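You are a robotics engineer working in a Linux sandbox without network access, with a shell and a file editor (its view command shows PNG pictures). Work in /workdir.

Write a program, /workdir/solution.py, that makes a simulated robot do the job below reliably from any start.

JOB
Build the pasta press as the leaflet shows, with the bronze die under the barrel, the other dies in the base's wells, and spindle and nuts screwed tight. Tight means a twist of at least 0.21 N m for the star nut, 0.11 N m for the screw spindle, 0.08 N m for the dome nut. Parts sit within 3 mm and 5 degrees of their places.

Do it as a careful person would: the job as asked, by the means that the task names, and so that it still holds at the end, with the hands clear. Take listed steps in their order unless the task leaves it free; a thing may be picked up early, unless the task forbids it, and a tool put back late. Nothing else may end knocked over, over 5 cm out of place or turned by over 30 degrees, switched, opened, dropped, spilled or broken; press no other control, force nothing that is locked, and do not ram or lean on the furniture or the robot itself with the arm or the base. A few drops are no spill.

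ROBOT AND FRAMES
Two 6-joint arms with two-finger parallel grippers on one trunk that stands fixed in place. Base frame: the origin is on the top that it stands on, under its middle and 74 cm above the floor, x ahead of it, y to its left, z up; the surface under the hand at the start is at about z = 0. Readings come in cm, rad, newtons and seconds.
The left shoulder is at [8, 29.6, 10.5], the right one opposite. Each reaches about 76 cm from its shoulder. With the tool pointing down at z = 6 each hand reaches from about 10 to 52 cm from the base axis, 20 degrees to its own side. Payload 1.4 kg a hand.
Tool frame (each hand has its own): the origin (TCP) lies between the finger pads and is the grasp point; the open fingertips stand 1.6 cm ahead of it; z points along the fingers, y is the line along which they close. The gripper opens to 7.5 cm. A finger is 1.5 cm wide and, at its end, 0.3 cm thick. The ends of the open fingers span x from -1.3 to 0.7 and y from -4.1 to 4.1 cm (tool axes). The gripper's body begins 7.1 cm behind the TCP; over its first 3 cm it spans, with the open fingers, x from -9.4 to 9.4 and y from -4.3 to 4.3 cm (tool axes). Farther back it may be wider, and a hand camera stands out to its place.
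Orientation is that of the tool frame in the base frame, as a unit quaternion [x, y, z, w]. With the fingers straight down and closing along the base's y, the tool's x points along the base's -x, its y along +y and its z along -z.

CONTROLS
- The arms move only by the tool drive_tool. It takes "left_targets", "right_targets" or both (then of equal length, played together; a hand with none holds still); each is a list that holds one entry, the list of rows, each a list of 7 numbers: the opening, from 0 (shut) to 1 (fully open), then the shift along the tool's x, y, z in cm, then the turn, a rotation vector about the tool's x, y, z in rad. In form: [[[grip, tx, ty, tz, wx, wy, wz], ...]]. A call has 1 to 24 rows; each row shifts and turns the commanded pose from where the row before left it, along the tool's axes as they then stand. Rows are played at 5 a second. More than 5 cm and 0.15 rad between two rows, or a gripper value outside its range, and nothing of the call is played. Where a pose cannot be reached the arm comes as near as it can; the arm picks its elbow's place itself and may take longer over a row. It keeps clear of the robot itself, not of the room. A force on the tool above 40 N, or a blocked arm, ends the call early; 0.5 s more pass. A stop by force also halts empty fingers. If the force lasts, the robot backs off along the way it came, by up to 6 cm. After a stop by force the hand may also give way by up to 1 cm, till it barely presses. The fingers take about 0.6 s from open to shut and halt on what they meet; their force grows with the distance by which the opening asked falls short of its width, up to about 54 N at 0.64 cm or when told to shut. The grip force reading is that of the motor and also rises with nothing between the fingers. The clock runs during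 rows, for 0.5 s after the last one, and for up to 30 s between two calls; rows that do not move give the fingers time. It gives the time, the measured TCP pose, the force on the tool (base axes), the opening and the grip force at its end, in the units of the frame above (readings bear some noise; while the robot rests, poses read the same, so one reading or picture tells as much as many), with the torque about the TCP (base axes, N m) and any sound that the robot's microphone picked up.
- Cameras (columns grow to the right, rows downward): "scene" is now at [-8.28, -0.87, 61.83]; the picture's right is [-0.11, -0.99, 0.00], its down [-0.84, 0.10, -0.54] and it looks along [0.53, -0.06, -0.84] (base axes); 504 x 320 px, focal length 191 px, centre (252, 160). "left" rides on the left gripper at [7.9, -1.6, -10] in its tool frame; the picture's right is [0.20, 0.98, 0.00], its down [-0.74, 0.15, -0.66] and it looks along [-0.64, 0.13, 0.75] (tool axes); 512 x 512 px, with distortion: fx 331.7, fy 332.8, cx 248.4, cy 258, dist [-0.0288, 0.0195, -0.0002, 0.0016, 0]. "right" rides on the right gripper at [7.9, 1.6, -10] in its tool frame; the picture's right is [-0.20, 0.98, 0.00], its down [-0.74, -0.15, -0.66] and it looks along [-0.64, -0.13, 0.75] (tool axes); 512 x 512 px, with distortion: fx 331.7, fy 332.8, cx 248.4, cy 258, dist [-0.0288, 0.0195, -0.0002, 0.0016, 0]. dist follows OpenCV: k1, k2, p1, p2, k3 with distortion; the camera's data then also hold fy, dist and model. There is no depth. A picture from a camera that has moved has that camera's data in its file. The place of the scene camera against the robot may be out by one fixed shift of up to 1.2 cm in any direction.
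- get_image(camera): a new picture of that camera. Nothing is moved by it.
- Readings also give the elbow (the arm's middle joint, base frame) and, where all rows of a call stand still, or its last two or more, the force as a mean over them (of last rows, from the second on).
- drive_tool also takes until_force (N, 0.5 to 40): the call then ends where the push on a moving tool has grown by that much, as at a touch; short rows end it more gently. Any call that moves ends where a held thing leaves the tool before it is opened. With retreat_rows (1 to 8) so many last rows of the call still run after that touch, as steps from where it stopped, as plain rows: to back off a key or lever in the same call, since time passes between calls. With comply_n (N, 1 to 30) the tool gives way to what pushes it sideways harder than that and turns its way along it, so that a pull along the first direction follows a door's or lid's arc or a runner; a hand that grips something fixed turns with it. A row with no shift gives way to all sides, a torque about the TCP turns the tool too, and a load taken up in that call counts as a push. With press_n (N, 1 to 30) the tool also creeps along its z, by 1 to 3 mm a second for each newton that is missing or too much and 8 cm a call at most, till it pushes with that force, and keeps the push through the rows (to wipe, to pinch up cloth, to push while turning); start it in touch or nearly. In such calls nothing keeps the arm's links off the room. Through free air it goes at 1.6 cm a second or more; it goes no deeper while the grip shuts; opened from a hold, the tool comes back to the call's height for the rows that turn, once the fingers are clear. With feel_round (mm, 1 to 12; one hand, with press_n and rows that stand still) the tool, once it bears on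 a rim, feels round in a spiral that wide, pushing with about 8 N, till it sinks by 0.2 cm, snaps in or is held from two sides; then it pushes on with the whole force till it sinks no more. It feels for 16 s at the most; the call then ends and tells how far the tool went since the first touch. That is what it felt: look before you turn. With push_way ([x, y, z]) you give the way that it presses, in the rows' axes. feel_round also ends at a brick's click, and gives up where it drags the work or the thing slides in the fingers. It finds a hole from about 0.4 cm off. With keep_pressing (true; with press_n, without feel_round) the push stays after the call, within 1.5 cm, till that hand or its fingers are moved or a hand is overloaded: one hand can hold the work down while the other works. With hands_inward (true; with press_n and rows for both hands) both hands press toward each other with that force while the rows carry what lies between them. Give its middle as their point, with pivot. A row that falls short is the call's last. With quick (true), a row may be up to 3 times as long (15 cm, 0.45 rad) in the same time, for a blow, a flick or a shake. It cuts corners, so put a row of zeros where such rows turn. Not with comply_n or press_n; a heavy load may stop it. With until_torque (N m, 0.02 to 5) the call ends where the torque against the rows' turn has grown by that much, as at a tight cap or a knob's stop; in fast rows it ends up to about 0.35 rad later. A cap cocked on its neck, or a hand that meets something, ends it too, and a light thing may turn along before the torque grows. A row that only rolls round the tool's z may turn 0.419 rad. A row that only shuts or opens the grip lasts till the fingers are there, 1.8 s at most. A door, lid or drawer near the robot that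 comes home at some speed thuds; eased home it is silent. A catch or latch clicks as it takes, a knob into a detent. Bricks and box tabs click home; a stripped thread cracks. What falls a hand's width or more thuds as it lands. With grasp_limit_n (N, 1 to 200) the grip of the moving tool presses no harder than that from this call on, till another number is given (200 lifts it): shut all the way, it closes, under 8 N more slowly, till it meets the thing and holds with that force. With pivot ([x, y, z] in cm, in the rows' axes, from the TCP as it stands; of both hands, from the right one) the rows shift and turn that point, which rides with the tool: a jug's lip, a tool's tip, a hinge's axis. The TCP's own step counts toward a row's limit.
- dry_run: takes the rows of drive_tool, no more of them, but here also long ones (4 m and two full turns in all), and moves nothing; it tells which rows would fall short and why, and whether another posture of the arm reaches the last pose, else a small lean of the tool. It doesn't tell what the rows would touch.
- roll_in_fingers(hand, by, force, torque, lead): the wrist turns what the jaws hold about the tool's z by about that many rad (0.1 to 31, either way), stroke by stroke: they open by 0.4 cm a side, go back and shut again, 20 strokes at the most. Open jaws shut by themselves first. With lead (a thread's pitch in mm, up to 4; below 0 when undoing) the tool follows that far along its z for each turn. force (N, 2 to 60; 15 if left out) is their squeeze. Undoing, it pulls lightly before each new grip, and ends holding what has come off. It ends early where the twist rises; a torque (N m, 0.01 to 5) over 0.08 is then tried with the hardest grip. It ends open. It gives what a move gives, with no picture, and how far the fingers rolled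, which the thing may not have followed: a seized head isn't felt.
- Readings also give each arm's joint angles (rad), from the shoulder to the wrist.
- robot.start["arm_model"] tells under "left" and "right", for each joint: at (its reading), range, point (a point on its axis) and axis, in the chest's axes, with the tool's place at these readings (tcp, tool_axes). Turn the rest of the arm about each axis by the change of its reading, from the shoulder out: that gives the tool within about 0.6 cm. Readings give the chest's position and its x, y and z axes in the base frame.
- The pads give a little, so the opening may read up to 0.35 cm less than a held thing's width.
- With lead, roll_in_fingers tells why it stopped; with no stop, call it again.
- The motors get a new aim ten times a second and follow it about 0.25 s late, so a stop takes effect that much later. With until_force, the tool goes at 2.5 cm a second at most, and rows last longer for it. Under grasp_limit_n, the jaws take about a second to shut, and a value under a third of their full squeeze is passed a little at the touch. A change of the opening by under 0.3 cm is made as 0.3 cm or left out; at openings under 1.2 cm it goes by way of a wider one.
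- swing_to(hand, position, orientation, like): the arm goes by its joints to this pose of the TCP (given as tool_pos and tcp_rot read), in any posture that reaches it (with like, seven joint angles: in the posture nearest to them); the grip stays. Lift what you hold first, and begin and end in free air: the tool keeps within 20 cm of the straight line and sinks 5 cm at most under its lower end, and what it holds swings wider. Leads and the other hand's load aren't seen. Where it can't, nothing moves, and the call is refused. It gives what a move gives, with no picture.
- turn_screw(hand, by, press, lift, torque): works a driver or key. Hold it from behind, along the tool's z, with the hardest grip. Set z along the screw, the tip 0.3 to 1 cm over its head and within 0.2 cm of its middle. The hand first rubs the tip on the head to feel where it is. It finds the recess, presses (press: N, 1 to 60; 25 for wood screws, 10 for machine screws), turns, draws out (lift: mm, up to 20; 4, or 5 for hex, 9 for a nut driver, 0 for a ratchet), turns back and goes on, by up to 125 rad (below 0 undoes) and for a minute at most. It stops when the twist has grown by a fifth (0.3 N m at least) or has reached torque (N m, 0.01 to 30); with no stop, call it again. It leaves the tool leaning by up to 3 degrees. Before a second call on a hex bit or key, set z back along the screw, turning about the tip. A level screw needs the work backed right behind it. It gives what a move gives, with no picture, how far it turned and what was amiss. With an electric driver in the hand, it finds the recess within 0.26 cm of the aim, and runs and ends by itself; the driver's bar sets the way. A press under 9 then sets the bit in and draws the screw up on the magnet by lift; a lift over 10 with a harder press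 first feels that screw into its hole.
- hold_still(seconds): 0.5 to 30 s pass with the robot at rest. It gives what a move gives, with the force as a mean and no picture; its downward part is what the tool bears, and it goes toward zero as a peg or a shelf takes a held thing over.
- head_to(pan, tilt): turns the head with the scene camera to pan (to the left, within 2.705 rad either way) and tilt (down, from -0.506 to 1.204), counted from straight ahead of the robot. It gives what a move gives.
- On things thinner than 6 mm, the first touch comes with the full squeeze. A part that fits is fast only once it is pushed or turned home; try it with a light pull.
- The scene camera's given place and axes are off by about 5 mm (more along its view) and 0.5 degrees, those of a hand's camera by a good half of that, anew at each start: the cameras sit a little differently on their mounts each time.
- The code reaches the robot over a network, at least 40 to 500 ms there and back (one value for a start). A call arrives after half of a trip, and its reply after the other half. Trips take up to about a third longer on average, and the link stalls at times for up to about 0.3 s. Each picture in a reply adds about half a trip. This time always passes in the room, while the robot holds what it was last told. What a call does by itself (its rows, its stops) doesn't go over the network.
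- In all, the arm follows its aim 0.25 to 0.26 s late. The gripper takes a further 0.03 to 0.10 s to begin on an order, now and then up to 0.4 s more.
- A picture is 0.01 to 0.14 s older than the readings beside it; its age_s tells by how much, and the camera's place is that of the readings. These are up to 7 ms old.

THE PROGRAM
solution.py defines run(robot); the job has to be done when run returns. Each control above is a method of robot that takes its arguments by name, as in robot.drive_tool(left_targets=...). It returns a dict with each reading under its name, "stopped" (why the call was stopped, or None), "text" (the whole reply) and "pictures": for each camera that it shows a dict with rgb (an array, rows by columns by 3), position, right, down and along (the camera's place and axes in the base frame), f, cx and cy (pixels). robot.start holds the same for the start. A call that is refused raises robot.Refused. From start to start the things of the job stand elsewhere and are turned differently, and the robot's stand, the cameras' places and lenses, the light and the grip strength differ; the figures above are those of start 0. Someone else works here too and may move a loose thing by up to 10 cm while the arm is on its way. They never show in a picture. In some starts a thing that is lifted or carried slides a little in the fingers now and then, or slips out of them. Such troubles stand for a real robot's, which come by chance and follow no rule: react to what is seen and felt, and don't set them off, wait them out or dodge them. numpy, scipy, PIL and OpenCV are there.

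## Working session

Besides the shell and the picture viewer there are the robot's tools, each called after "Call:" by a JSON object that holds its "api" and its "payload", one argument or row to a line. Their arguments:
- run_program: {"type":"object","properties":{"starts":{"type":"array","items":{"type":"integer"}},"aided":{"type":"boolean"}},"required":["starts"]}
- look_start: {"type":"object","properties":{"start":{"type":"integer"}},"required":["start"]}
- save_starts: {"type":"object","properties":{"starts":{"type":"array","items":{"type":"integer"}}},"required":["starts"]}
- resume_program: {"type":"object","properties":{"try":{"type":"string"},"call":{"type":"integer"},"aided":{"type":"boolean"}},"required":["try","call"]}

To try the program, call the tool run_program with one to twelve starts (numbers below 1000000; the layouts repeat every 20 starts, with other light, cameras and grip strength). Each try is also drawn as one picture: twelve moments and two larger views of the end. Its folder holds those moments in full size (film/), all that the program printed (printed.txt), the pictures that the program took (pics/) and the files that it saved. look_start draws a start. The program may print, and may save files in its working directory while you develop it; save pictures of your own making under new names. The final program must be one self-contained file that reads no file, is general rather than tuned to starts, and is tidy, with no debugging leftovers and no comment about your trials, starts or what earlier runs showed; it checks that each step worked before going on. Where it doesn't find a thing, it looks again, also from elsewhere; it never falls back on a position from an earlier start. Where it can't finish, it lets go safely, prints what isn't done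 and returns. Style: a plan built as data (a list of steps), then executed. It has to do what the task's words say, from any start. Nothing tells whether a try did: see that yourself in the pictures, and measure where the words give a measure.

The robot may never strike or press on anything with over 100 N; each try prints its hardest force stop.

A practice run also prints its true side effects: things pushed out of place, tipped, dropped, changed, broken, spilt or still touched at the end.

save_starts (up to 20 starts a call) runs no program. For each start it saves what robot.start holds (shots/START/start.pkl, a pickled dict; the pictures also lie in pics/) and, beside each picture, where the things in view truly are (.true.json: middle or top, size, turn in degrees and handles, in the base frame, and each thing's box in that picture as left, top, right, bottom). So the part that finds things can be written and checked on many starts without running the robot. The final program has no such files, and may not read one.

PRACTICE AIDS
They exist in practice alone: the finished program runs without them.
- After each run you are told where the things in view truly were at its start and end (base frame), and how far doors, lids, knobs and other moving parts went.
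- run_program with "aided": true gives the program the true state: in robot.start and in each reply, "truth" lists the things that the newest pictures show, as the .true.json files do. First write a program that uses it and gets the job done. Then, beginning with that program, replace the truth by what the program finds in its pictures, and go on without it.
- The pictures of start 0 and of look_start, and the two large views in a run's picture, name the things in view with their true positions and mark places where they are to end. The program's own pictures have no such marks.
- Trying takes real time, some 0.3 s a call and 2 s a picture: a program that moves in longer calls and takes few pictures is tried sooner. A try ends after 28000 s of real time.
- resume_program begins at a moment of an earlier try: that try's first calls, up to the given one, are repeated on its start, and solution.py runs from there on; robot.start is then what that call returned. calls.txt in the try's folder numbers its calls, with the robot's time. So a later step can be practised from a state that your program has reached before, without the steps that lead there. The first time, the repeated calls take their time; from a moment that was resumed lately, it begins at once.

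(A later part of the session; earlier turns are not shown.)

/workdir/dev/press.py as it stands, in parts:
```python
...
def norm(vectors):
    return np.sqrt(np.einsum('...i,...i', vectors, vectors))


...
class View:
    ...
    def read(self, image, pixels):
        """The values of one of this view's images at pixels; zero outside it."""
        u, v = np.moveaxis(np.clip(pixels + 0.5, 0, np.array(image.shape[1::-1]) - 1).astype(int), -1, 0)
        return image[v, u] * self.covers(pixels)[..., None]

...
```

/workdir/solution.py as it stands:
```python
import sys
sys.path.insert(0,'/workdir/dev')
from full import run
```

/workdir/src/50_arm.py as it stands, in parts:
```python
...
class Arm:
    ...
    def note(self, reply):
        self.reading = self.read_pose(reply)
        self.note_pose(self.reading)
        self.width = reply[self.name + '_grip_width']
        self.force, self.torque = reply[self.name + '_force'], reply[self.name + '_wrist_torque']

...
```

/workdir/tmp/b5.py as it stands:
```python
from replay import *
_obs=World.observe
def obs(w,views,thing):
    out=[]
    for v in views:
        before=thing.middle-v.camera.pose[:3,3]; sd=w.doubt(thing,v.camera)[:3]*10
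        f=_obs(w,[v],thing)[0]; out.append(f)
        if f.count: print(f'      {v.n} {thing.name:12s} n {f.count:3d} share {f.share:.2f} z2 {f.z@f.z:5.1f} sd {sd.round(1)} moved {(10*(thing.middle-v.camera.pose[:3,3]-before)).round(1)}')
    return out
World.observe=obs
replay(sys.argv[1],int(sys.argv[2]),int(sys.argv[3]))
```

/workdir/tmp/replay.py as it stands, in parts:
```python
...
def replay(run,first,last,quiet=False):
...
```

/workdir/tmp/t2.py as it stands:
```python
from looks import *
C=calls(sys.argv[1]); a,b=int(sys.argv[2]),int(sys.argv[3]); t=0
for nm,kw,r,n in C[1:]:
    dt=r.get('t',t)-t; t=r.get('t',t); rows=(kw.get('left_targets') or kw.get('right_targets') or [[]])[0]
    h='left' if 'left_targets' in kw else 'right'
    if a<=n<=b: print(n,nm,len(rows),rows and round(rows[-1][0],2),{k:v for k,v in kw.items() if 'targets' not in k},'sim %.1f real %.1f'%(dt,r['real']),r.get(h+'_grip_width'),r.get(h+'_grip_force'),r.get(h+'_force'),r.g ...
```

```bash
cd /workdir && cat build.py && cat src/50_arm.py
```

```text
import glob,sys
src=''.join(open(f).read() for f in sorted(glob.glob('/workdir/src/*.py')))
open('/workdir/dev/press.py','w').write(src)
if len(sys.argv)>1 and sys.argv[1]=='final': open('/workdir/solution.py','w').write(''.join(l for l in src.splitlines(True) if '# DEBUG' not in l))
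elif len(sys.argv)>1: open('/workdir/solution.py','w').write(f"import sys\nsys.path.insert(0,'/workdir/dev')\nfrom {sys.argv[1]} import run\n")


# ---------------------------------------------------------------- an arm

SIDES = {'left': -1, 'right': 1}
JOINT_LOW = np.array([-2.583, -1.536, 0.4, -1.536, 0.035, -2.059])
JOINT_HIGH = np.array([3.019, 2.059, 3.054, 1.536, 3.107, 2.059])
UPPER_ARM, FOREARM, WRIST, HAND = 26.4, np.array([24.5, 0, 6]), 7.4, np.array([4.4, 0, 16.63])
FULL_WIDTH = 7.5
LENS = np.array([7.88, 1.63, -10.0])  # the place of the right hand's camera; the left hand mirrors it

LAG = np.array([6.8, 7.7, 5.0, 10.2, 11.0, 10.9]) * 1e-3    # by which friction holds a joint behind its command
LOAD_LAG = np.array([0, 0.57, 0.36, 0.87, 1.8, 0]) * 1e-3   # the same, for each cm of the hand's lever on the joint
DROOP = np.array([0, 0.12, 0.15, -0.15, 0.7, 0]) * 1e-3     # by which a joint yields, for each cm of that lever
BACKLASH = np.array([2.8, 0.8, 0.3, 0.2, 1.5, 0.8]) * 1e-3  # by which a link trails its motor
SAG = np.array([0, 5, 6, 2, 0, 0]) * 1e-3
OFFSET_SPREAD = np.array([12, 10, 10, 25, 30, 25]) * 1e-3
DRIFT_SPREAD = np.full(6, 4e-3)                       # the part of the offsets that changes with posture


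def cut_block(near, far):
    return np.array([[[[x, y, z] for x in (front, back)] for y in (0, thick)] for z, front, back, thick in (near, far)])


# Cuts through a finger: z along the tool, x of its front and back, and its thickness.
FINGER_CUTS = ((1.55, 0.68, -0.7, 0.3), (-1.5, 0.85, -2.8, 0.65), (-4.4, 0.87, -4.9, 1.9),
               (-5.8, 0.9, -9.0, 2.6), (-7.1, 0.9, -9.4, 2.6))
FINGER_BLOCKS = [cut_block(a, b) for a, b in zip(FINGER_CUTS, FINGER_CUTS[1:])]
RAIL_BLOCK = cut_block((-5.9, 0.9, -9.2, 8.6), (-9.3, 0.5, -9.2, 8.6)) - [0, 4.3, 0]
FINGER_PLANES = [np.unique(ConvexHull(b.reshape(-1, 3)).equations.round(6), axis=0) for b in FINGER_BLOCKS]
RAIL_PLANES = np.unique(ConvexHull(RAIL_BLOCK.reshape(-1, 3)).equations.round(6), axis=0)
FINGER_POINTS = np.concatenate([lattice(b, step) for b, step in zip(FINGER_BLOCKS, (0.8, 1.2, 1.5, 1.5))])
HULL_POINTS = np.vstack([lattice(cut_block(FINGER_CUTS[0], FINGER_CUTS[3]), 1.2), lattice(FINGER_BLOCKS[3], 1.5)])
RAIL_POINTS = lattice(RAIL_BLOCK, 1.3)
# The right hand's motor, camera stalk and camera, as balls (x, y, z, radius); the left hand mirrors it.
HAND_BALLS = np.array([[-4.4, 0, z, 3.0] for z in (-10, -12, -14, -16.5)] + [[-8.5, 0, -11, 1.8]]
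                      + [[x, 0.12 * (x + 4.4), -11.5, 0.9] for x in np.arange(-1, 8, 1.2)] + [[8.7, 1.7, -10.9, 1.8]])
# Balls that hold the open fingers and their rail, to keep the two hands apart.
COARSE_BALLS = np.array([[x, y, -6.5, 3.6] for x in (-1.8, -6.5) for y in (-3.4, 3.4)]
                        + [[x, s * 4.2, z, r] for s in BOTH for x, z, r in ((-1.5, -2.5, 2.4), (-0.3, 0.3, 1.5))])
# Balls along the links: weights of the shoulder, elbow, wrist, heel and the heel's axis, then the radius.
LINK_BALLS = np.array([[1 - t, t, 0, 0, 0, 4.0] for t in np.linspace(0, 1, 8)]
                      + [[0, 1 - t, t, 0, 0, 4.2] for t in np.linspace(0, 1, 9)]
                      + [[0, 0, 0.5, 0.5, 0, 3.6], [0, 0, 0, 1, 0, 3.6], [0, 0, 0, 1, 5, 3.4], [0, 0, 0, 1, 7, 3.4]])
ALLOWANCE = 0.04  # for the arm's errors, per cm from the grasp point
# The edges of the open fingers that the hand's own camera sees, for the near and the far finger.
FINGER_EDGES = {1: ((0.28, 0.67, 2.1), (-0.76, -2.58, -4.16)), -1: ((0.29, 0.6, 2.03), (-0.56, -2.86, -5.21))}


def chain(side, q):
    """The tool's pose, and a point on and the direction of each joint's axis."""
    turn = rz(side * q[0])
    foot = np.array([6, -30 * side, 10.5])
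    shoulder = foot + 2 * turn[:, 0]
    elbow = shoulder + UPPER_ARM * (turn @ ry(q[1]))[:, 2]
    wrist = elbow + turn @ ry(q[1] + q[2] - np.pi / 2) @ FOREARM
    link = turn @ ry(q[1] + q[2] + q[3] - np.pi)
    heel = wrist - WRIST * link[:, 2]
    R = link @ rx(-side * (q[4] - np.pi / 2)) @ rz(-side * q[5]) @ DOWN
    axes = np.array([[0, 0, side], turn[:, 1], turn[:, 1], turn[:, 1], -side * link[:, 0], side * R[:, 2]])
    return pose(R, heel + R @ HAND), np.array([foot, shoulder, elbow, wrist, heel, heel]), axes


def joints_for(side, T):
    """The joint angles that give a tool pose, or None if it lies too far away."""
    x, y, z = T[:3, 3] - T[:3, :3] @ HAND - [6, -30 * side, 10.5]
    turn = np.arctan2(y, x)
    M = rz(-turn) @ T[:3, :3] @ DOWN
    pitch = np.arctan2(M[0, 2], M[2, 2])
    r, z = np.hypot(x, y) - 2 + WRIST * np.sin(pitch), z + WRIST * np.cos(pitch)
    forearm = norm(FOREARM)
    cosine = (r * r + z * z - UPPER_ARM ** 2 - forearm ** 2) / (2 * UPPER_ARM * forearm)
    if abs(cosine) > 1:
        return None
    bend = np.arccos(cosine)
    shoulder = np.arctan2(r, z) - np.arctan2(forearm * np.sin(bend), UPPER_ARM + forearm * cosine)
    elbow = bend + np.arctan2(FOREARM[2], FOREARM[0])
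    return np.array([side * turn, shoulder, elbow, pitch + np.pi - shoulder - elbow,
                     side * np.arcsin(np.clip(M[1, 2], -1, 1)) + np.pi / 2, -side * np.arctan2(M[1, 0], M[1, 1])])


def friction(side, q):
    """How far each joint stays behind a moving command, and how far weight pulls it off."""
    T, points, axes = chain(side, q)
    levers = (np.cross(apply(T, [-4.4, 0, -11]) - points, [0, 0, -1]) * axes).sum(1)
    levers[1] = (levers[1] + UPPER_ARM * np.sin(q[1])) / 2
    return LAG + LOAD_LAG * np.abs(levers), DROOP * levers


def leeway(q):
    """How far the joints are from their limits."""
    return -1.0 if q is None else min((q - JOINT_LOW).min(), (JOINT_HIGH - q).min())


def sweep(change):
    """About how far a change of the joints moves the arm's fastest point."""
    return norm(change * [55, 55, 45, 32, 26, 14])


def carry(T, balls):
    return np.column_stack([apply(T, balls[:, :3]), balls[:, 3]])


def between(a, b):
    """The least distance between two sets of balls."""
    return (cdist(a[:, :3], b[:, :3]) - a[:, 3:] - b[:, 3]).min()


def jaws(finger, width):
    """The points of a finger, for both fingers at an opening, and those of their rail."""
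    return [(finger + [0, width / 2, 0]) * [1, s, 1] for s in BOTH] + [RAIL_POINTS]


def guard_room(side, q, width, other_q, heading=0.0):
    """How far a hand's command is from where the robot stops it, at the mast or at the root of the nearer arm."""
    x, y, _ = chain(side, q)[0][:3, 3]
    guards = [(np.eye(4), solid) for solid in MAST if np.hypot(x, y) < 23]
    if np.hypot(x - 6, abs(y) - 30) < 24:
        near, root = (side, q) if side * y < 0 else (-side, other_q)
        foot = shift(6, -30 * near)
        shoulder = foot @ upright(yaw=near * root[0])
        guards += zip((foot, shoulder, shoulder @ pose(ry(root[1]), (2, 0, 10.5))), GUARDS)
    if not guards:
        return 4.0
    lag, droop = friction(side, q)
    balls = np.vstack([np.insert(np.vstack(jaws(HULL_POINTS, width)), 3, 0, 1), HAND_BALLS * [1, side, 1, 1]])
    balls = carry(chain(side, q + heading * lag - droop)[0], balls)
    return min((distance(guard, apply(inv(frame), balls[:, :3])) - balls[:, 3]).min() - 0.4 for frame, guard in guards)


class Body(namedtuple('Body', 'links coarse fine')):
    def gaps(self, obstacles):
        """The room from the table and from each obstacle, up to 4 cm."""
        links = obstacles.gaps(self.links[4:]).min(1)
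        hand = obstacles.gaps(self.coarse).min(1)
        close = hand < 3
        hand[close] = obstacles.gaps(self.fine, close).min(1)
        table = min((balls[:, 2] - balls[:, 3]).min() for balls in (self.links[4:], self.fine))
        return np.append(table, np.minimum(links, hand)).clip(max=4)

    def apart(self, other):
        return between(np.vstack(self[:2]), np.vstack(other[:2]))

    @property
    def elbow_room(self):
        """The room between the hand and its own upper arm."""
        return between(self.links[:7], np.vstack([self.links[len(LINK_BALLS):], self.coarse])) + 1


def behind(planes, points, eye, grow):
    """Which points a convex block hides from an eye."""
    depth = -(points @ planes[:, :3].T + planes[:, 3] - grow)
    rate = (eye - points) @ planes[:, :3].T + 1e-12
    enter = np.where(rate < 0, depth / rate, 0).max(1)
    return np.maximum(enter, 0) < np.where(rate > 0, depth / rate, 1).min(1)


class Arm:
    """An arm: its state as read, its true pose as believed, and its moves."""

    def __init__(self, robot, belief, name):
        self.robot, self.belief, self.name, self.side = robot, belief, name, SIDES[name]
        self.foot = shift(6, -30 * self.side, 10.5)
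        self.mount = Frame(belief, None, self.foot @ pose(ry(-0.01), (0, 0, -0.25)), [0.5, 0.3, 0.25, 0.006, 0.008, 0.003])
        self.offsets, self.drift = Offsets(belief, OFFSET_SPREAD), Offsets(belief, DRIFT_SPREAD)
        self.command = self.reading = self.read_pose(robot.start)
        self.q = joints_for(self.side, self.command)
        self.goal = self.q.copy()
        self.heading = np.zeros(6)  # -1 to 1: the way that each joint moved last
        self.trim = np.zeros(6)     # added to the commands
        self.adrift = False
        self.width, self.grip, self.load = robot.start[name + '_grip_width'], 1.0, None
        self.force = self.torque = np.zeros(3)
        self.rest = joints_for(self.side, aim((22, -42 * self.side, 26), -30 * self.side, 40))
        self.calibrations, self.pairs, self.lens = 0, [], None
        self.note_camera(robot.start['pictures'][name])
        self.camera = Frame(belief, self, self.lens, [0.3, 0.3, 0.3, 0.005, 0.005, 0.005])

    # The model.

    def read_pose(self, reply):
        return pose(Rotation.from_quat(reply[self.name + '_tcp_rot']).as_matrix(), reply[self.name + '_tool_pos'])

    def note_pose(self, T):
        q = joints_for(self.side, T)
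        keep = np.exp(-norm(q - self.q) / 0.8)
        self.drift.values = keep * self.drift.values
        self.belief.loosen(self.drift.slot, DRIFT_SPREAD * np.sqrt(1 - keep ** 2), keep)
        self.q = q

    def note(self, reply):
        self.reading = self.read_pose(reply)
        self.note_pose(self.reading)
        self.width = reply[self.name + '_grip_width']
        self.force, self.torque = reply[self.name + '_force'], reply[self.name + '_wrist_torque']

    def note_camera(self, picture):
        """Takes the tool's pose from a picture of this hand, less what all pictures differ from the readings by."""
        self.pairs.append((self.reading, camera_pose(picture)))
        turn = Rotation.from_matrix([(inv(tool) @ camera)[:3, :3] for tool, camera in self.pairs]).mean()
        self.lens = pose(turn.as_matrix(), LENS * [1, self.side, 1])
        bias = np.median([(tool @ self.lens - camera)[:3, 3] for tool, camera in self.pairs], 0)
        self.note_pose(shift(*bias) @ camera_pose(picture) @ inv(self.lens))

    @property
    def error(self):
        return self.offsets.values + self.drift.values + SAG - BACKLASH * self.heading

    def chain(self, q):
        T, points, axes = chain(self.side, q + self.error)
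        move = self.mount.relative @ inv(self.foot)
        return move @ T, apply(move, points), axes @ move[:3, :3].T

    @property
    def pose(self):
        return self.chain(self.q)[0]

    def jacobian(self, point):
        _, points, axes = self.chain(self.q)
        J = self.mount.jacobian(point)
        J[:, self.offsets.slot] = J[:, self.drift.slot] = np.hstack([np.cross(axes, point - points), axes]).T
        return J

    def solve(self, T):
        """The joint readings at which the tool truly has this pose, or None."""
        q = joints_for(self.side, self.foot @ inv(self.mount.relative) @ T)
        q = None if q is None else q - self.error
        return q if leeway(q) > 0.02 else None

    def reach(self, T):
        q = self.solve(T)
        if q is None:
            raise Trouble(f'the {self.name} arm cannot reach that far')
        return q

    def finger_edges(self):
        lines = []
        for near, (thickness, back) in FINGER_EDGES.items():
            def at(x, y, z):
                return x, (y + self.width / 2) * near * self.side, z
            outer = [at(x, y, z) for x, y, z in zip((0.65, 0.85, 0.85), thickness, (1.46, -1.48, -4.9))]
            inner = [at(0.65, 0, 1.46)] + [at(x, 0, z) for x, z in zip(back, (1.46, -1.48, -4.9))]
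            path = outer[::-1] + inner
            lines += [Solid('line', *p, *q) for p, q in zip(path, path[1:])]
        return lines

    def link_balls(self, q):
        """The tool's pose, and balls for the upper arm, the forearm, the wrist and the hand's motor and camera."""
        T, points, axes = self.chain(q)
        links = LINK_BALLS[:, :5] @ np.vstack([points[1:5], -self.side * axes[4]])
        return T, np.vstack([np.column_stack([links, LINK_BALLS[:, 5]]), carry(T, HAND_BALLS * [1, self.side, 1, 1])])

    def body(self, q, width, loaded=True):
        """Balls round the arm and its load, and fine ones for the fingers and the load alone."""
        T, links = self.link_balls(q)
        coarse, fine = [COARSE_BALLS], jaws(FINGER_POINTS, width)
        if self.load and loaded:
            fine.append(apply(self.load.relative, self.load.kind.skin))
            coarse.append(np.insert(fine[-1][::3], 3, 1.0, 1))
        fine = np.vstack(fine)
        links[:, 3] += np.minimum(ALLOWANCE * norm(links[:, :3] - T[:3, 3]), 1.0)
        return Body(links, carry(T, np.vstack(coarse)), carry(T, np.column_stack([fine, ALLOWANCE * norm(fine)])))

    def hides(self, points, eye, q=None, width=None, grow=0.08):
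        """Which points the arm hides from an eye."""
        T, balls = self.link_balls(self.q if q is None else q)
        local, seen_from = apply(inv(T), points), apply(inv(T), eye)
        hidden = behind(RAIL_PLANES, local, seen_from, 2 * grow)
        half = [0, (self.width if width is None else width) / 2, 0]
        for s in BOTH:
            for planes in FINGER_PLANES:
                hidden |= behind(planes, local * [1, s, 1] - half, seen_from * [1, s, 1] - half, grow)
        if norm(seen_from - self.lens[:3, 3]) < 3:
            balls = balls[:len(LINK_BALLS) - 7]
        way, to_balls = points - eye, balls[:, :3] - eye
        part = np.clip(way @ to_balls.T / (way ** 2).sum(1)[:, None], 0, 1)
        return hidden | (norm(part[..., None] * way[:, None] - to_balls) < balls[:, 3]).any(1)

    # The moves.

    def lead(self, q):
        """The command that brings the joints to these readings."""
        lag, droop = friction(self.side, q)
        return q + self.heading * lag - droop + self.trim

    def row(self, T):
        """The row that takes the command to a pose, rounded as the robot plays it."""
        step = twist(inv(self.command) @ T)
        step = np.append(step[:3].round(2), step[3:].round(4))
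        self.command = self.command @ pose(Rotation.from_rotvec(step[3:]).as_matrix(), step[:3])
        return [float(self.grip)] + step.tolist()

    def follow(self, path, grips=None, **options):
        """Moves through joint readings, about one a row, each command leading by what friction holds back."""
        rows, at = [], joints_for(self.side, self.command)
        for q, self.grip in zip(path, grips or [self.grip] * len(path)):
            self.heading = np.clip(self.heading + (q - self.goal) / 0.001, -1, 1)
            self.goal = q
            lead = np.clip(self.lead(q), JOINT_LOW + 0.002, JOINT_HIGH - 0.002)
            step = twist(inv(self.command) @ chain(self.side, lead)[0])
            count = max(norm(step[:3]) / 4.6, norm(step[3:]) / (0.3 if options.get('quick') else 0.14))
            rows += [self.row(chain(self.side, part)[0]) for part in np.linspace(at, lead, int(count) + 2)[1:]]
            at = lead
        for first in range(0, len(rows), 24):
            reply = self.robot.drive_tool(**{self.name + '_targets': [rows[first:first + 24]]}, **options)
            self.note(reply)
            if reply['stopped'] or any('out of reach' in key for key in reply):
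                self.command, self.goal = self.reading, self.q.copy()
                self.heading, self.trim, self.adrift = np.zeros(6), np.zeros(6), True
                raise Halted(f"the {self.name} arm {reply['stopped'] or 'fell short'}")
        return reply

    def realign(self):
        """Sets the command anew, which a stop has left known only roughly."""
        T = chain(self.side, self.lead(self.goal))[0]
        position, orientation = T[:3, 3].round(2), Rotation.from_matrix(T[:3, :3]).as_quat().round(4)
        self.note(self.robot.swing_to(hand=self.name, position=position.tolist(), orientation=orientation.tolist(),
                                      like=np.insert(self.goal, 2, 0).tolist()))
        self.command, self.adrift = pose(Rotation.from_quat(orientation).as_matrix(), position), False

    def set_width(self, width):
        return self.follow([self.goal] * 2, [width / FULL_WIDTH] * 2)

    def paced(self, waypoints, pace=lambda q: 2.0):
        """Readings along straight lines in joint space, at most pace(q) apart, easing into ends and corners."""
        corners = [self.goal]
        for q in waypoints:
            corners += list(np.linspace(corners[-1], q, int(sweep(q - corners[-1]) / 1.5) + 2)[1:])
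        corners = np.array(corners)[np.append(True, sweep(np.diff(corners, axis=0)) > 1e-6)]
        if len(corners) < 3:
            return corners[-1:]
        steps = sweep(np.diff(corners, axis=0))
        bends = sweep(np.diff(np.diff(corners, axis=0) / steps[:, None], axis=0))
        speeds = [0.4] + [min(pace(q), 1.5 / (bend + 0.1)) for q, bend in zip(corners[1:], bends)] + [0.4]
        marks = np.append(0, np.cumsum(steps))
        speeds = np.sqrt((np.square(speeds) + 2.0 * np.abs(marks[:, None] - marks)).min(1))
        times = np.append(0, np.cumsum(2 * steps / (speeds[1:] + speeds[:-1])))
        rows = np.linspace(0, times[-1], int(times[-1]) + 2)[1:]
        return np.column_stack([np.interp(rows, times, joint) for joint in corners.T])

    def line(self, T, step=1.0):
        """Joint readings along the straight line from the goal to a tool pose."""
        start = self.chain(self.goal)[0]
        move = twist(inv(start) @ T)
        count = int(max(norm(move[:3]), 20 * norm(move[3:])) / step) + 1
        return [self.reach(start @ pose(Rotation.from_rotvec(move[3:] * t).as_matrix(), move[:3] * t))
                for t in np.linspace(0, 1, count + 1)[1:]]

    def slide(self, T, step=1.0, **options):
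        """Moves the tool along a straight line, step cm a row."""
        path = self.line(T, step)
        return self.follow(path + path[-1:], **options)

    def move(self, x=0.0, y=0.0, z=0.0, step=1.0, **options):
        """Shifts the goal along the world's axes."""
        return self.slide(shift(x, y, z) @ self.chain(self.goal)[0], step, **options)

    def approach(self, T, tolerance):
        """Comes to a pose with every joint moving as it must to go on downward.

        Friction then holds each joint back alike each time, so that what is missed can be trimmed away.
        """
        q, onward = self.reach(T), self.reach(shift(z=-0.5) @ T)
        heading = np.where(onward >= q, 1.0, -1.0)
        back = (onward - q) * 0.6 + 0.9 * heading * friction(self.side, q)[0]
        q = q + BACKLASH * (heading - self.heading)
        for gain in (0.75, 0.5, 0.4):
            self.follow([q - back * share for share in (1, 1, 1, 0.7, 0.45, 0.25, 0.1, 0, 0)])
            self.trim = self.trim + gain * (q - self.q)
            miss = self.pose[:3, 3] - T[:3, 3]
            log('   approach', 10 * miss)  # DEBUG
            if norm(miss / tolerance) < 1:
                break

    def wiggle(self, radius):
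        """Circles round the goal, out to a radius and back."""
        T = self.chain(self.goal)[0]
        sizes = radius * np.sin(np.linspace(0.3, np.pi, 22))
        self.follow([self.reach(shift(*size * way) @ T) for size, way in zip(sizes, np.tile(ring(7), (4, 1)))])

    def rise(self):
        """Lifts the hand straight out of whatever stands round it, leaning it as the height demands."""
        T, _, axes = chain(self.side, self.goal)
        self.follow(self.paced([joints_for(self.side, nudge(T, np.append([0, 0, lift], -lean * axes[1]), T[:3, 3]))
                                for lift, lean in ((3, 0.09), (9, 0.45), (12, 0.62))]))
```

```bash
cd /workdir && cat src_v29/*.py > dev/press.py && timeout 300 python3 tmp/b5.py 029_start166 83 100 2>&1 | tail -22; python3 build.py full; python3 tmp/t2.py 029_start166 91 99
```

```text
83 grasp right 0.26 45 False
      86 piston       n 101 share 0.78 z2   1.4 sd [2.  2.5 2.1] moved [ 1.  -1.4 -2.1]
      86 leaflet      n  37 share 0.99 z2  10.7 sd [1.4 1.2 0.9] moved [-0.2 -0.7 -2.1]
      86 die plate    n 368 share 0.96 z2   8.3 sd [1.6 1.2 0.7] moved [-1.1  0.8  1.8]
      89 piston       n 107 share 0.86 z2   3.0 sd [1.1 1.4 1. ] moved [ 0.9 -0.4 -0.9]
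      89 leaflet      n  36 share 0.99 z2   1.8 sd [1.  0.9 0.6] moved [ 0.2  0.1 -0.4]
      89 die plate    n 319 share 0.95 z2   6.5 sd [0.8 0.5 0.4] moved [-0.3  0.   0.9]
91 gripped 1.60 off [-0.3 -0.3 0.1 mm 0.1 -0.3 -0.0 deg]
      97 base         n  73 share 0.87 z2   2.3 sd [2.8 2.8 2.9] moved [ 1.4 -0.6  1.2]
      98 base         n 108 share 0.90 z2   0.8 sd [2.8 2.2 2.1] moved [0.1 0.  0.2]
      97 leaflet      n  24 share 0.95 z2   1.4 sd [1.5 1.  1.1] moved [ 0.2  0.1 -0.1]
      98 leaflet      n 133 share 0.99 z2   7.8 sd [0.9 1.3 1.4] moved [ 0.7 -0.1  0. ]
      97 die plate    n 256 share 0.91 z2  19.0 sd [1.1 1.6 1.8] moved [-1.2 -0.7 -1.1]
      98 die plate    n 151 share 0.97 z2   3.3 sd [1.1 1.  1.2] moved [ 1.   1.1 -0.6]
91 drive_tool 2 0.0 {} sim 1.0 real 3.2 1.6 54.8 [0.6, -0.5, 3.7] [-0.2, -0.01, 0.07]
92 drive_tool 8 0.0 {} sim 2.2 real 6.3 1.56 55.4 [1.5, 0.3, -4.9] [0.09, -0.04, -0.01]
93 drive_tool 22 0.37 {} sim 5.3 real 14.3 2.77 0.0 [0.6, -2.2, -5.5] [0.11, -0.11, 0.07]
94 drive_tool 24 0.0 {} sim 5.6 real 16.0 1.56 55.2 [-4.3, -6.6, -8.5] [0.09, -0.02, -0.08]
95 drive_tool 4 0.0 {} sim 1.4 real 4.3 1.56 55.6 [4.0, 7.5, 5.2] [-0.05, 0.12, -0.05]
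96 drive_tool 18 1.0 {} sim 5.1 real 16.6 7.49 0.1 [0.3, 2.1, 3.0] [0.08, 0.14, 0.09]
97 get_image 0 [] {'camera': 'right'} sim 0.0 real 2.1 None None None None
98 get_image 0 [] {'camera': 'left'} sim 0.0 real 2.9 None None None None
99 drive_tool 9 0.0 {} sim 3.7 real 7.9 1.56 55.4 [5.5, 7.1, 1.0] [-0.03, 0.09, 0.03]
```

```bash
cd /workdir && python3 - <<'E'
s=open('tmp/replay.py').read()
s=s.replace("""                    n+=1
            elif""","""                    n+=1
                m=n-1
                while s.C[m][0]=='get_image' and m>1: m-=1
                for a in s.job.world.arms:
                    if a.name+'_tool_pos' in s.C[m][1] and norm(a.reading[:3,3]-s.C[m][1][a.name+'_tool_pos'])>.02: a.note(s.C[m][1])
            elif""")
open('tmp/replay.py','w').write(s)
E
timeout 300 python3 tmp/b5.py 029_start166 83 100 2>&1 | tail -12
```

```text
      86 leaflet      n  37 share 0.99 z2  10.7 sd [1.4 1.2 0.9] moved [-0.2 -0.7 -2.1]
      86 die plate    n 368 share 0.96 z2   8.3 sd [1.6 1.2 0.7] moved [-1.1  0.8  1.8]
      89 piston       n 107 share 0.86 z2   3.0 sd [1.1 1.4 1. ] moved [ 0.9 -0.4 -0.9]
      89 leaflet      n  36 share 0.99 z2   1.8 sd [1.  0.9 0.6] moved [ 0.2  0.1 -0.4]
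      89 die plate    n 319 share 0.95 z2   6.5 sd [0.8 0.5 0.4] moved [-0.3  0.   0.9]
91 gripped 1.60 off [-0.3 -0.3 0.1 mm 0.1 -0.3 -0.0 deg]
      97 base         n  77 share 0.90 z2   4.9 sd [2.8 2.8 2.9] moved [ 1.3 -0.1 -2.3]
      98 base         n 123 share 0.86 z2   2.2 sd [2.8 2.2 2.1] moved [-0.1  0.2 -0.4]
      97 leaflet      n  24 share 0.93 z2   5.1 sd [1.5 0.9 1. ] moved [ 0.3  0.3 -0.3]
      98 leaflet      n 136 share 0.76 z2   9.5 sd [0.9 1.2 1. ] moved [ 1.7 -0.1 -0.5]
      97 die plate    n 256 share 0.91 z2  19.0 sd [1.1 1.6 1.8] moved [-1.2 -0.7 -1.1]
      98 die plate    n 160 share 0.97 z2  11.7 sd [1.1 1.  0.9] moved [ 0.8  1.  -2.9]
```

```bash
cd /workdir && cat > dev/cfg.json <<'E'
{"limit": 5400, "patience": 3, "skip": [0, 1, 5, 6, 7, 11, 12, 13, 14], "layouts": {"17": {"crack": 17}, "2": {"crack": 17}}}
E
python3 build.py full && cat tmp/ev.sh && cat dev/oracle.py && cp -r src src_v31
```

```text
cd /workdir
nice -n 19 python3 dev/oracle.py "[1,4,12]" "{0:('drop',12),2:('drop',14),4:('drop',25),6:('drop',25),8:('drop',3),10:('drop',25),11:('drop',20),13:('drop',20),16:('drop',25),17:('drop',10)}"
nice -n 19 python3 dev/oracle.py "[5,7,14]" "{0:('move',None),2:('move',None),4:('move',None),5:('move','base'),7:('move',None),9:('move','base'),10:('move',None),13:('move',None),15:('move','base'),17:('move',None)}"
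nice -n 19 python3 dev/oracle.py "[0,2,8,10,11,13,15,16,18,19]"
"""kinematic stand-in with perfect vision: runs the whole logic offline. usage: oracle.py "[layouts]" [events] """
import sys,pickle,copy,time,traceback; sys.path.insert(0,'/workdir/dev')
import press
from press import *
np.set_printoptions(precision=2,suppress=True,linewidth=170)
class Obj:
    def __init__(s,name,T): s.name,s.T,s.kind,s.thread,s.home=name,T,KINDS[name],None,T
class Oracle:
    class Refused(Exception): pass
    def __init__(s,n,events={}):
        s.start=pickle.load(open(f'/workdir/shots/{n}/start.pkl','rb')); s.t=0; s.n=0; s.pics=0; s.events=dict(events); s.slow=0
        s.objs=[Obj(k,T) for k,T in pickle.load(open(f'/workdir/dev/layouts/full{n}.pkl','rb'))]
        s.objs+=[Obj(k,s.the('rack').T@shift(*p)) for k,*p in RACK]
        s.T={h:pose(Rotation.from_quat(s.start[h+'_tcp_rot']).as_matrix(),s.start[h+'_tool_pos']) for h in SIDES}; s.w={h:7.5 for h in SIDES}
        s.q={h:joints_for(SIDES[h],s.T[h]) for h in SIDES}; s.held={h:None for h in SIDES}; s.tq={h:0 for h in SIDES}
        s.wall=upright(yaw=np.radians(40))@shift(80) if n in(0,11) else shift(90); s.hits={}; s.travelling=False; s.k=-1; s.gaze=None
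    def the(s,name): return next(o for o in s.objs if o.name==name)
    def arm(s,h): return s.job.world.arms[h=='right']
    def seat(s): st=PLAN[s.k]; return s.the(st.onto).T@shift(*st.seat)
    def reply(s,stopped=None):
        r={'stopped':stopped,'t':s.t}; s.n+=1; s.t+=.3
        for h in SIDES:
            T=chain(SIDES[h],s.q[h])[0]
            r[h+'_tcp_rot']=Rotation.from_matrix(T[:3,:3]).as_quat(); r[h+'_tool_pos']=T[:3,3]; r[h+'_grip_width']=s.w[h]
            r[h+'_force']=[0,0,0]; r[h+'_wrist_torque']=[0,0,.1+s.tq[h]]
        return r
    def drop(s,h,aside=0):
        o=s.held[h][0]; s.held[h]=None; s.tq[h]=0; st=PLAN[s.k]; M=inv(s.seat())@o.T
        if o.thread is not None: return
        if norm(M[:2,3])<.5 and M[2,3]<st.entry+.2: o.T=s.seat()@upright(z=st.short*(st.pitch>0),yaw=yaw_of(M))
        elif norm((o.T-o.home)[:2,3])<1 and not aside: o.T=o.home
        else:
            ob=Obstacles([(p.T,x) for p in s.objs if p is not o for x in p.kind.shape if x.form!='mark']+[(np.eye(4),x) for x in STAND]); p=o.T[:2,3]; rng=np.random.default_rng(0); r=0
            while ob.gaps(np.array([[*p,.5,o.kind.radius]])).min()<(2 if aside else 0): r+=.2; p=o.T[:2,3]+rng.normal(0,r,2)
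            o.T=upright(*p,0,yaw_of(o.T))
    def step(s,h,width):
        arm=s.arm(h); q=joints_for(SIDES[h],s.T[h]); lag,droop=friction(SIDES[h],q); q=q+droop; s.q[h]=np.clip(s.q[h],q-lag,q+lag)
        T=arm.chain(s.q[h])[0]
        if s.held[h] and width>s.held[h][2]: s.drop(h)
        if not s.held[h] and width==0:
            pad=(T@PAD)[:3,3]
            for o in s.objs:
                l=apply(inv(o.T),pad)
                if o.kind.grips and abs(l[2]-(hold_for(o.kind,40,o.kind.grips[0])@PAD)[2,3])<.6 and (g:=[g for g in o.kind.grips+o.kind.spare for k in BOTH if norm(l[:2]-np.array(g[1:3])*k)<.7]) and s.w[h]>g[0].width-.2: s.held[h]=[o,inv(T)@o.T,g[0].width]; break
        s.w[h]=width
        if s.held[h]:
            o,rel,wd=s.held[h]; s.w[h]=wd-.05; st=PLAN[s.k]; M=inv(s.seat())@T@rel; z=M[2,3]
            if o.thread is not None:
                o.thread+=np.angle(np.exp(1j*(yaw_of(T@rel)-yaw_of(o.T))))*st.pitch/2/np.pi; z=max(o.thread,0); s.tq[h]=max(-o.thread,0)/st.pitch*2*np.pi*1.7; o.tq=max(getattr(o,'tq',0),s.tq[h]); s.slow+=.2
            elif norm(M[:2,3])<.5 and z<st.short*(st.pitch>0):
                z=st.short*(st.pitch>0); o.thread=z if st.pitch else None
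            if z!=M[2,3]:
                T=shift(z=z-M[2,3])@T; q=arm.solve(T); s.q[h]=s.q[h] if q is None else q
            o.T=T@rel
        if s.travelling:
            o=s.held[h] and s.held[h][0]; placed=[(p.name,p.T,x) for p in s.objs if p is not o for x in p.kind.shape if x.form!='mark']+[('wall',s.wall,box(20,200,0,200))]
            g=arm.body(s.q[h],s.w[h]).gaps(Obstacles([p[1:] for p in placed])); k=np.argmin(g)
            if g[k]<-.15: key=(s.k,h,placed[k-1][0] if k else 'table'); s.hits[key]=min(s.hits.get(key,0),round(float(g[k]),1))
    def drive_tool(s,**k):
        for h in SIDES:
            rows=k.get(h+'_targets',[[]])[0]; assert len(rows)<=24; t0=s.tq[h]; f=3 if k.get('quick') else 1
            for row in rows:
                assert norm(np.array(row[1:4]))<=5*f and norm(np.array(row[4:]))<=.15*f and 0<=row[0]<=1
                s.T[h]=s.T[h]@pose(Rotation.from_rotvec(row[4:]).as_matrix(),row[1:4]); s.t+=.2; s.step(h,row[0]*7.5); stop=None
                if s.tq[h]-t0>k.get('until_torque',9): stop='torque'
                ev=s.events.get(s.k)
                if s.held[h] and ev and ev[0]=='drop':
                    s.events[s.k]=('drop',ev[1]-1)
                    if ev[1]<=0: s.drop(h,1); s.w[h]=0; del s.events[s.k]; stop='the held thing left the tool'
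                if stop: s.T[h]=chain(SIDES[h],s.q[h])[0]; s.t+=.5; return s.reply(stop)
        s.t+=.5; return s.reply()
    def swing_to(s,hand,position,orientation,like):
        s.T[hand]=pose(Rotation.from_quat(orientation).as_matrix(),position); s.t+=1; return s.reply()
    def head_to(s,pan,tilt): s.gaze=(pan,tilt); return s.reply()
    def get_image(s,camera):
        p=dict(s.start['pictures'][camera]); T=camera_pose(p); s.pics+=1; s.n+=1; s.t+=.3
        if camera=='scene': p0,t0=s.start['head pan, tilt']; T=pose(rz(s.gaze[0])@ry(s.gaze[1]-t0)@rz(-p0)@T[:3,:3],T[:3,3])
        else: T=chain(SIDES[camera],s.q[camera])[0]@s.arm(camera).lens
        p['right'],p['down'],p['along'],p['position']=T[:3].T
        return {'pictures':{camera:p}}
O=[None]
def observe(w,views,thing,suspect=False):
    if all(len(Match(view,thing.kind.lines or thing.kind.shape,thing.pose,np.zeros((6,1)),thing.middle,w.cover(view.eye,[thing])).edges(np.zeros(1))[0])<(12 if view.camera is w.head else 20) for view in views): return None
    o=min((o for o in O[0].objs if o.name==thing.name),key=lambda o:norm((o.T-thing.pose)[:3,3]))
    if norm((o.T-thing.pose)[:3,3])>1.5: return .1
    T=o.T if thing.kind.fold else o.T@upright(yaw=yaw_of(inv(o.T)@thing.pose))
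    thing.relative=T if thing.parent is None else inv(thing.parent.pose)@T
    return .85
def options(w,view,thing,cells):
    for o in O[0].objs:
        if o.name==thing.name and o.T[2,3]<.2 and norm(cells-o.T[:3,3]).min()<1.5: yield .9,o.name,o.T
View._map_edges=lambda s:None; World.observe=World.examine=observe; World.options=options; World.trial=lambda *a:Trial(None,None,NO_FIT)
_travel=World.travel; _rise=Arm.rise; _init=Job.__init__; _do=Job.do; _hover=Fitter.hover
def watched(f):
    def g(*a,**k):
        O[0].travelling=True
        try: return f(*a,**k)
        finally: O[0].travelling=False
    return g
World.travel=watched(_travel); Arm.rise=watched(_rise)
def init(j,robot): _init(j,robot); robot.job=j
def do(j,step): O[0].k+=1; return _do(j,step)
def hover(j,thing,grasp):
    s=O[0]; ev=s.events.get(s.k)
    if ev and ev[0]=='move':
        del s.events[s.k]; name=ev[1] or thing.root.name; o=min((o for o in s.objs if o.name==name),key=lambda o:norm((o.T-thing.pose)[:3,3])); rng=np.random.default_rng(s.k)
        group=[p for p in s.objs if p is o or p.T[2,3]>.5 and name in('rack','base') and norm((p.T-o.T)[:2,3])<11]
        ob=Obstacles([(p.T,x) for p in s.objs if p not in group for x in p.kind.shape if x.form!='mark']+[(np.eye(4),x) for x in STAND])
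        for _ in range(200):
            d=shift(*(rz(rng.uniform(0,7))[:,0]*rng.uniform(4,10)))
            if ob.gaps(np.insert(apply(d@o.T,o.kind.skin),3,0,1)).min()>2.5: break
        else: d=np.eye(4)
        for p in group: p.T=d@p.T; p.home=d@p.home
    return _hover(j,thing,grasp)
Job.__init__=init; Job.do=do; Fitter.hover=hover
if __name__=='__main__':
  for n in eval(sys.argv[1]):
    s=O[0]=Oracle(n,eval(sys.argv[2]) if len(sys.argv)>2 else {}); f=open(f'/workdir/tmp/w/oracle{n}.txt','w'); notes=[]; t0=time.process_time()
    def log(*a):
        print(s.n,f'{s.t:.0f} cpu {time.process_time()-t0:.0f}',*a,file=f,flush=True)
        if a[0] in('TROUBLE','no watcher'): notes.append(f'{s.k}: {a[-1]}')
        if a[0]=='grasp' and (a[4] or a[2]>4): notes.append(f'{s.k}: {"staged" if a[4] else ""} {a[2]:.1f}')
        if a[0]=='stroke': notes.append(f'{a[1][0]}{a[3]:.0f}')
        if a[0]=='search': notes.append('s')
    press.log=log; press.print=lambda *a:notes.append(' '.join(map(str,a))[:70]) if 'Stopped' in a[0] or 'clear' in a[0] else None
    try: run(s)
    except Exception: notes.append(traceback.format_exc()[-700:])
    print(n,f'sim {s.t:.0f} (gripped {s.slow:.0f}) calls {s.n} pics {s.pics} cpu {time.process_time()-t0:.0f}',notes,s.hits,[round(o.tq,2) for o in s.objs if hasattr(o,'tq')],flush=True)
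```

```bash
cd /workdir && cat > tmp/ev.sh <<'E'
cd /workdir
nice -n 19 python3 dev/oracle.py "[0,2,3,6,8,10,11,13,15,16,18,19]"
nice -n 19 python3 dev/oracle.py "[1,4,12]" "{0:('drop',12),2:('drop',14),4:('drop',25),6:('drop',25),8:('drop',3),10:('drop',25),11:('drop',20),13:('drop',20),16:('drop',25),17:('drop',10)}"
nice -n 19 python3 dev/oracle.py "[5,7,14]" "{0:('move',None),2:('move',None),4:('move',None),5:('move','base'),7:('move',None),9:('move','base'),10:('move',None),13:('move',None),15:('move','base'),17:('move',None)}"
E
nohup bash tmp/ev.sh > tmp/w/ev31.txt 2>&1 &
```

```text
(no output)
```

Call:
{"api": "run_program", "payload": {
  "starts": [177,169,162,168],
  "aided": true
}}

```text
start 177: the program ran to its end; ended at 1364 s after 647 calls; force stops 1, the hardest at 46 N; side effects: none; picture: runs/031_start177/film.png
truly, at the start (base frame, cm): press base middle [29.2, 8.9, 10.8], turned -80.0 degrees; short pillar middle [45.0, 36.8, 3.6], turned -89.0 degrees; long pillar middle [44.9, 42.3, 5.6], turned -89.0 degrees; brass washer middle [38.7, 42.2, 1.8], turned -89.0 degrees; short pillar middle [45.3, 25.8, 3.6], turned -89.0 degrees; long pillar middle [45.1, 31.3, 5.6], turned -89.0 degrees; brass washer middle [38.8, 36.7, 1.8], turned -89.0 degrees; die plate middle [17.0, -12.1, 0.7], turned -90.0 degrees; crosshead bar middle [27.7, 30.4, 1.1], turned -124.0 degrees; bronze die middle [33.4, -5.8, 0.7], turned -83.0 degrees; white die middle [26.3, -11.1, 0.7], turned -79.0 degrees; brass barrel middle [35.7, -22.3, 3.1], turned -90.0 degrees; nylon piston middle [24.0, -24.7, 2.5], turned -69.0 degrees; hand wheel middle [32.2, -35.0, 1.2], turned -80.0 degrees; star nut middle [18.3, 29.4, 1.0],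 turned -74.0 degrees; star nut middle [14.9, 45.1, 1.0], turned -105.0 degrees
truly, at the end (base frame, cm): press base middle [29.2, 8.9, 10.8], turned -80.0 degrees; short pillar middle [33.2, 3.3, 4.6], turned -87.0 degrees; long pillar middle [33.3, 3.3, 13.5], turned -153.0 degrees; brass washer middle [38.3, 42.2, 1.8], turned -91.0 degrees; short pillar middle [31.0, 15.5, 4.6], turned 175.0 degrees; long pillar middle [31.0, 15.6, 13.5], turned -70.0 degrees; brass washer middle [38.2, 36.7, 1.8], turned -91.0 degrees; die plate middle [32.1, 9.5, 8.0], turned -80.0 degrees; crosshead bar middle [32.1, 9.4, 19.3], turned -79.0 degrees; bronze die middle [33.4, -5.8, 0.7], turned -83.0 degrees; white die middle [26.3, -11.1, 0.7], turned -79.0 degrees; steel die middle [30.4, 49.5, 0.7], turned -101.0 degrees; brass barrel middle [35.7, -22.3, 3.1], turned -90.0 degrees; nylon piston middle [24.0, -24.7, 2.5], turned -69.0 degrees; hand wheel middle [32.0, 9.4, 24.5], turned -22.0 degrees; star nut middle [18.3, 29.4, 1.0], turned -74.0 degrees
layout 17
fitting the dome nut: the dome nut does not go in
fitting the dome nut: the dome nut does not go in
fitting the dome nut: the dome nut does not go in
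fitting the dome nut: the right arm stopped in row 6 (right hand): the force on the tool passed its limit at 46 N (the readings are from after the stop) (hand on the robot's body); the commanded pose is now the measured one
enough at 17
real 4943 cpu 298

start 169: the program ran to its end; ended at 263 s after 97 calls; force stops 0; side effects: none; picture: runs/031_start169/film.png
truly, at the start (base frame, cm): press base middle [23.9, 14.0, 10.8], turned -100.0 degrees; short pillar middle [36.3, 39.0, 3.6], turned -95.0 degrees; long pillar middle [36.8, 44.5, 5.6], turned -95.0 degrees; brass washer middle [30.6, 45.0, 1.8], turned -95.0 degrees; short pillar middle [35.4, 28.0, 3.6], turned -95.0 degrees; long pillar middle [35.9, 33.5, 5.6], turned -95.0 degrees; brass washer middle [30.1, 39.5, 1.8], turned -95.0 degrees; die plate middle [12.9, -5.9, 0.7], turned -88.0 degrees; crosshead bar middle [19.0, 36.2, 1.1], turned -98.0 degrees; bronze die middle [31.1, -0.1, 0.7], turned -91.0 degrees; white die middle [23.4, -9.0, 0.7], turned -74.0 degrees; brass barrel middle [33.0, -17.4, 3.1], turned -72.0 degrees; nylon piston middle [15.9, -17.8, 2.5], turned -92.0 degrees; hand wheel middle [30.3, -30.8, 1.2], turned -99.0 degrees; star nut middle [14.1, 48.4, 1.0], turned -104.0 degrees; star nut middle [7.1, 44.9, 1.0], turned -115.0 degrees
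truly, at the end (base frame, cm): press base middle [23.9, 14.0, 10.8], turned -100.0 degrees; short pillar middle [25.9, 7.3, 4.6], turned -96.0 degrees; long pillar middle [36.8, 44.5, 5.6], turned -95.0 degrees; brass washer middle [30.6, 45.0, 1.8], turned -95.0 degrees; short pillar middle [27.9, 19.6, 4.6], turned -180.0 degrees; long pillar middle [35.8, 33.5, 5.6], turned -95.0 degrees; brass washer middle [30.1, 39.5, 1.8], turned -95.0 degrees; die plate middle [10.7, 1.0, 0.7], turned -88.0 degrees; crosshead bar middle [19.0, 36.2, 1.1], turned -98.0 degrees; bronze die middle [31.1, -0.1, 0.7], turned -91.0 degrees; white die middle [23.4, -9.0, 0.7], turned -74.0 degrees; steel die middle [29.3, 56.0, 0.7], turned -104.0 degrees; brass barrel middle [33.0, -17.4, 3.1], turned -72.0 degrees; nylon piston middle [15.9, -17.8, 2.5], turned -92.0 degrees; hand wheel middle [30.3, -30.8, 1.2], turned -99.0 degrees; star nut middle [14.1, 48.4, 1.0], turned -104.0 degrees
layout 9
fitting the die plate: the die plate is not where it should be
fitting the die plate: no hand can bring the die plate to its place
fitting the die plate: no hand can bring the die plate to its place
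fitting the die plate: no hand can bring the die plate to its place
enough at 4
real 571 cpu 57

start 162: the program ran to its end; ended at 1528 s after 631 calls; force stops 1, the hardest at 40 N; side effects: none; picture: runs/031_start162/film.png
truly, at the start (base frame, cm): press base middle [27.5, 7.8, 10.8], turned -92.0 degrees; short pillar middle [46.8, 28.8, 3.6], turned -93.0 degrees; long pillar middle [47.1, 34.3, 5.6], turned -93.0 degrees; brass washer middle [40.9, 34.6, 1.8], turned -93.0 degrees; short pillar middle [46.3, 17.9, 3.6], turned -93.0 degrees; long pillar middle [46.5, 23.3, 5.6], turned -93.0 degrees; brass washer middle [40.6, 29.1, 1.8], turned -93.0 degrees; die plate middle [18.3, -10.8, 0.7], turned -50.0 degrees; crosshead bar middle [14.8, 24.3, 1.1], turned -90.0 degrees; bronze die middle [37.8, -6.0, 0.7], turned -77.0 degrees; white die middle [36.4, -13.7, 0.7], turned -96.0 degrees; steel die middle [39.7, 42.4, 0.7], turned -66.0 degrees; brass barrel middle [36.9, -22.3, 3.1], turned -95.0 degrees; nylon piston middle [24.0, -24.0, 2.5], turned -105.0 degrees; hand wheel middle [34.6, -34.1, 1.2], turned -88.0 degrees; star nut middle [11.4, 42.4, 1.0], turned -117.0 degrees
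truly, at the end (base frame, cm): press base middle [27.5, 7.8, 10.8], turned -92.0 degrees; short pillar middle [30.7, 13.9, 4.6], turned -176.0 degrees; long pillar middle [30.3, 1.5, 13.5], turned -153.0 degrees; brass washer middle [40.6, 35.0, 1.8], turned -96.0 degrees; short pillar middle [30.3, 1.5, 4.6], turned 168.0 degrees; long pillar middle [30.7, 13.9, 13.5], turned -72.0 degrees; brass washer middle [40.0, 29.5, 1.8], turned -96.0 degrees; die plate middle [30.5, 7.7, 8.0], turned -92.0 degrees; crosshead bar middle [30.5, 7.7, 19.3], turned -92.0 degrees; bronze die middle [37.8, -6.0, 0.7], turned -77.0 degrees; white die middle [36.4, -13.7, 0.7], turned -96.0 degrees; steel die middle [39.7, 42.4, 0.7], turned -66.0 degrees; brass barrel middle [30.4, -21.4, 3.1], turned -98.0 degrees; nylon piston middle [24.0, -24.0, 2.5], turned -105.0 degrees; hand wheel middle [30.4, 7.6, 24.5], turned -19.0 degrees; star nut middle [26.0, 50.9, 1.0], turned -74.0 degrees
layout 2
fitting the short pillar: the left arm stopped in row 12 (left hand): the force on the tool changed by as much as was asked; the commanded pose now lies on the row's line, as far along as the tool got
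fitting the short pillar: the left arm stopped in row 8 (left hand): the force on the tool changed by as much as was asked; the commanded pose now lies on the row's line, as far along as the tool got
fitting the short pillar: the fingers missed the short pillar
fitting the crosshead: the right arm stopped in row 11 (right hand): the force on the tool passed its limit at 40 N (the readings are from after the stop); the commanded pose is now the measured one
The press is built.
real 5420 cpu 224

start 168: the program ran to its end; ended at 1909 s after 734 calls; force stops 0; side effects: pp dome is still touched; picture: runs/031_start168/film.png
truly, at the start (base frame, cm): press base middle [28.5, 14.8, 10.8], turned -97.0 degrees; short pillar middle [35.8, 42.7, 3.6], turned -78.0 degrees; long pillar middle [34.7, 48.1, 5.6], turned -92.0 degrees; brass washer middle [28.7, 46.8, 1.8], turned -79.0 degrees; short pillar middle [37.9, 31.9, 3.6], turned -77.0 degrees; long pillar middle [36.8, 37.3, 5.6], turned -78.0 degrees; brass washer middle [29.8, 41.4, 1.8], turned -79.0 degrees; die plate middle [13.6, -0.5, 0.7], turned -81.0 degrees; crosshead bar middle [14.9, 24.5, 1.1], turned -93.0 degrees; bronze die middle [35.2, 0.3, 0.7], turned -72.0 degrees; white die middle [26.0, -8.6, 0.7], turned -116.0 degrees; steel die middle [33.5, 56.4, 0.7], turned -97.0 degrees; brass barrel middle [31.4, -16.6, 3.1], turned -87.0 degrees; nylon piston middle [9.3, -13.5, 2.5], turned -77.0 degrees; hand wheel middle [29.7, -30.3, 1.2], turned -66.0 degrees; star nut middle [7.0, 45.6, 1.0], turned -60.0 degrees
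truly, at the end (base frame, cm): press base middle [28.5, 14.8, 10.8], turned -97.0 degrees; short pillar middle [30.8, 8.2, 4.6], turned -116.0 degrees; long pillar middle [30.8, 8.3, 13.5], turned -159.0 degrees; brass washer middle [28.3, 46.8, 1.8], turned -81.0 degrees; short pillar middle [32.2, 20.6, 4.6], turned 155.0 degrees; long pillar middle [32.3, 20.6, 13.5], turned -54.0 degrees; brass washer middle [29.1, 41.4, 1.8], turned -82.0 degrees; die plate middle [31.4, 14.5, 8.0], turned -96.0 degrees; crosshead bar middle [31.5, 14.4, 19.3], turned -96.0 degrees; bronze die middle [35.2, 0.3, 0.7], turned -72.0 degrees; white die middle [26.0, -8.6, 0.7], turned -116.0 degrees; steel die middle [33.5, 56.4, 0.7], turned -97.0 degrees; brass barrel middle [31.4, -16.6, 3.1], turned -87.0 degrees; nylon piston middle [9.3, -13.5, 2.5], turned -77.0 degrees; hand wheel middle [31.5, 14.4, 24.5], turned -9.0 degrees; star nut middle [11.2, 39.4, 1.0], turned -115.0 degrees
layout 8
fitting the dome nut: the dome nut does not go in
fitting the dome nut: the dome nut does not go in
fitting the dome nut: the dome nut does not go in
enough at 17
real 6269 cpu 355
```

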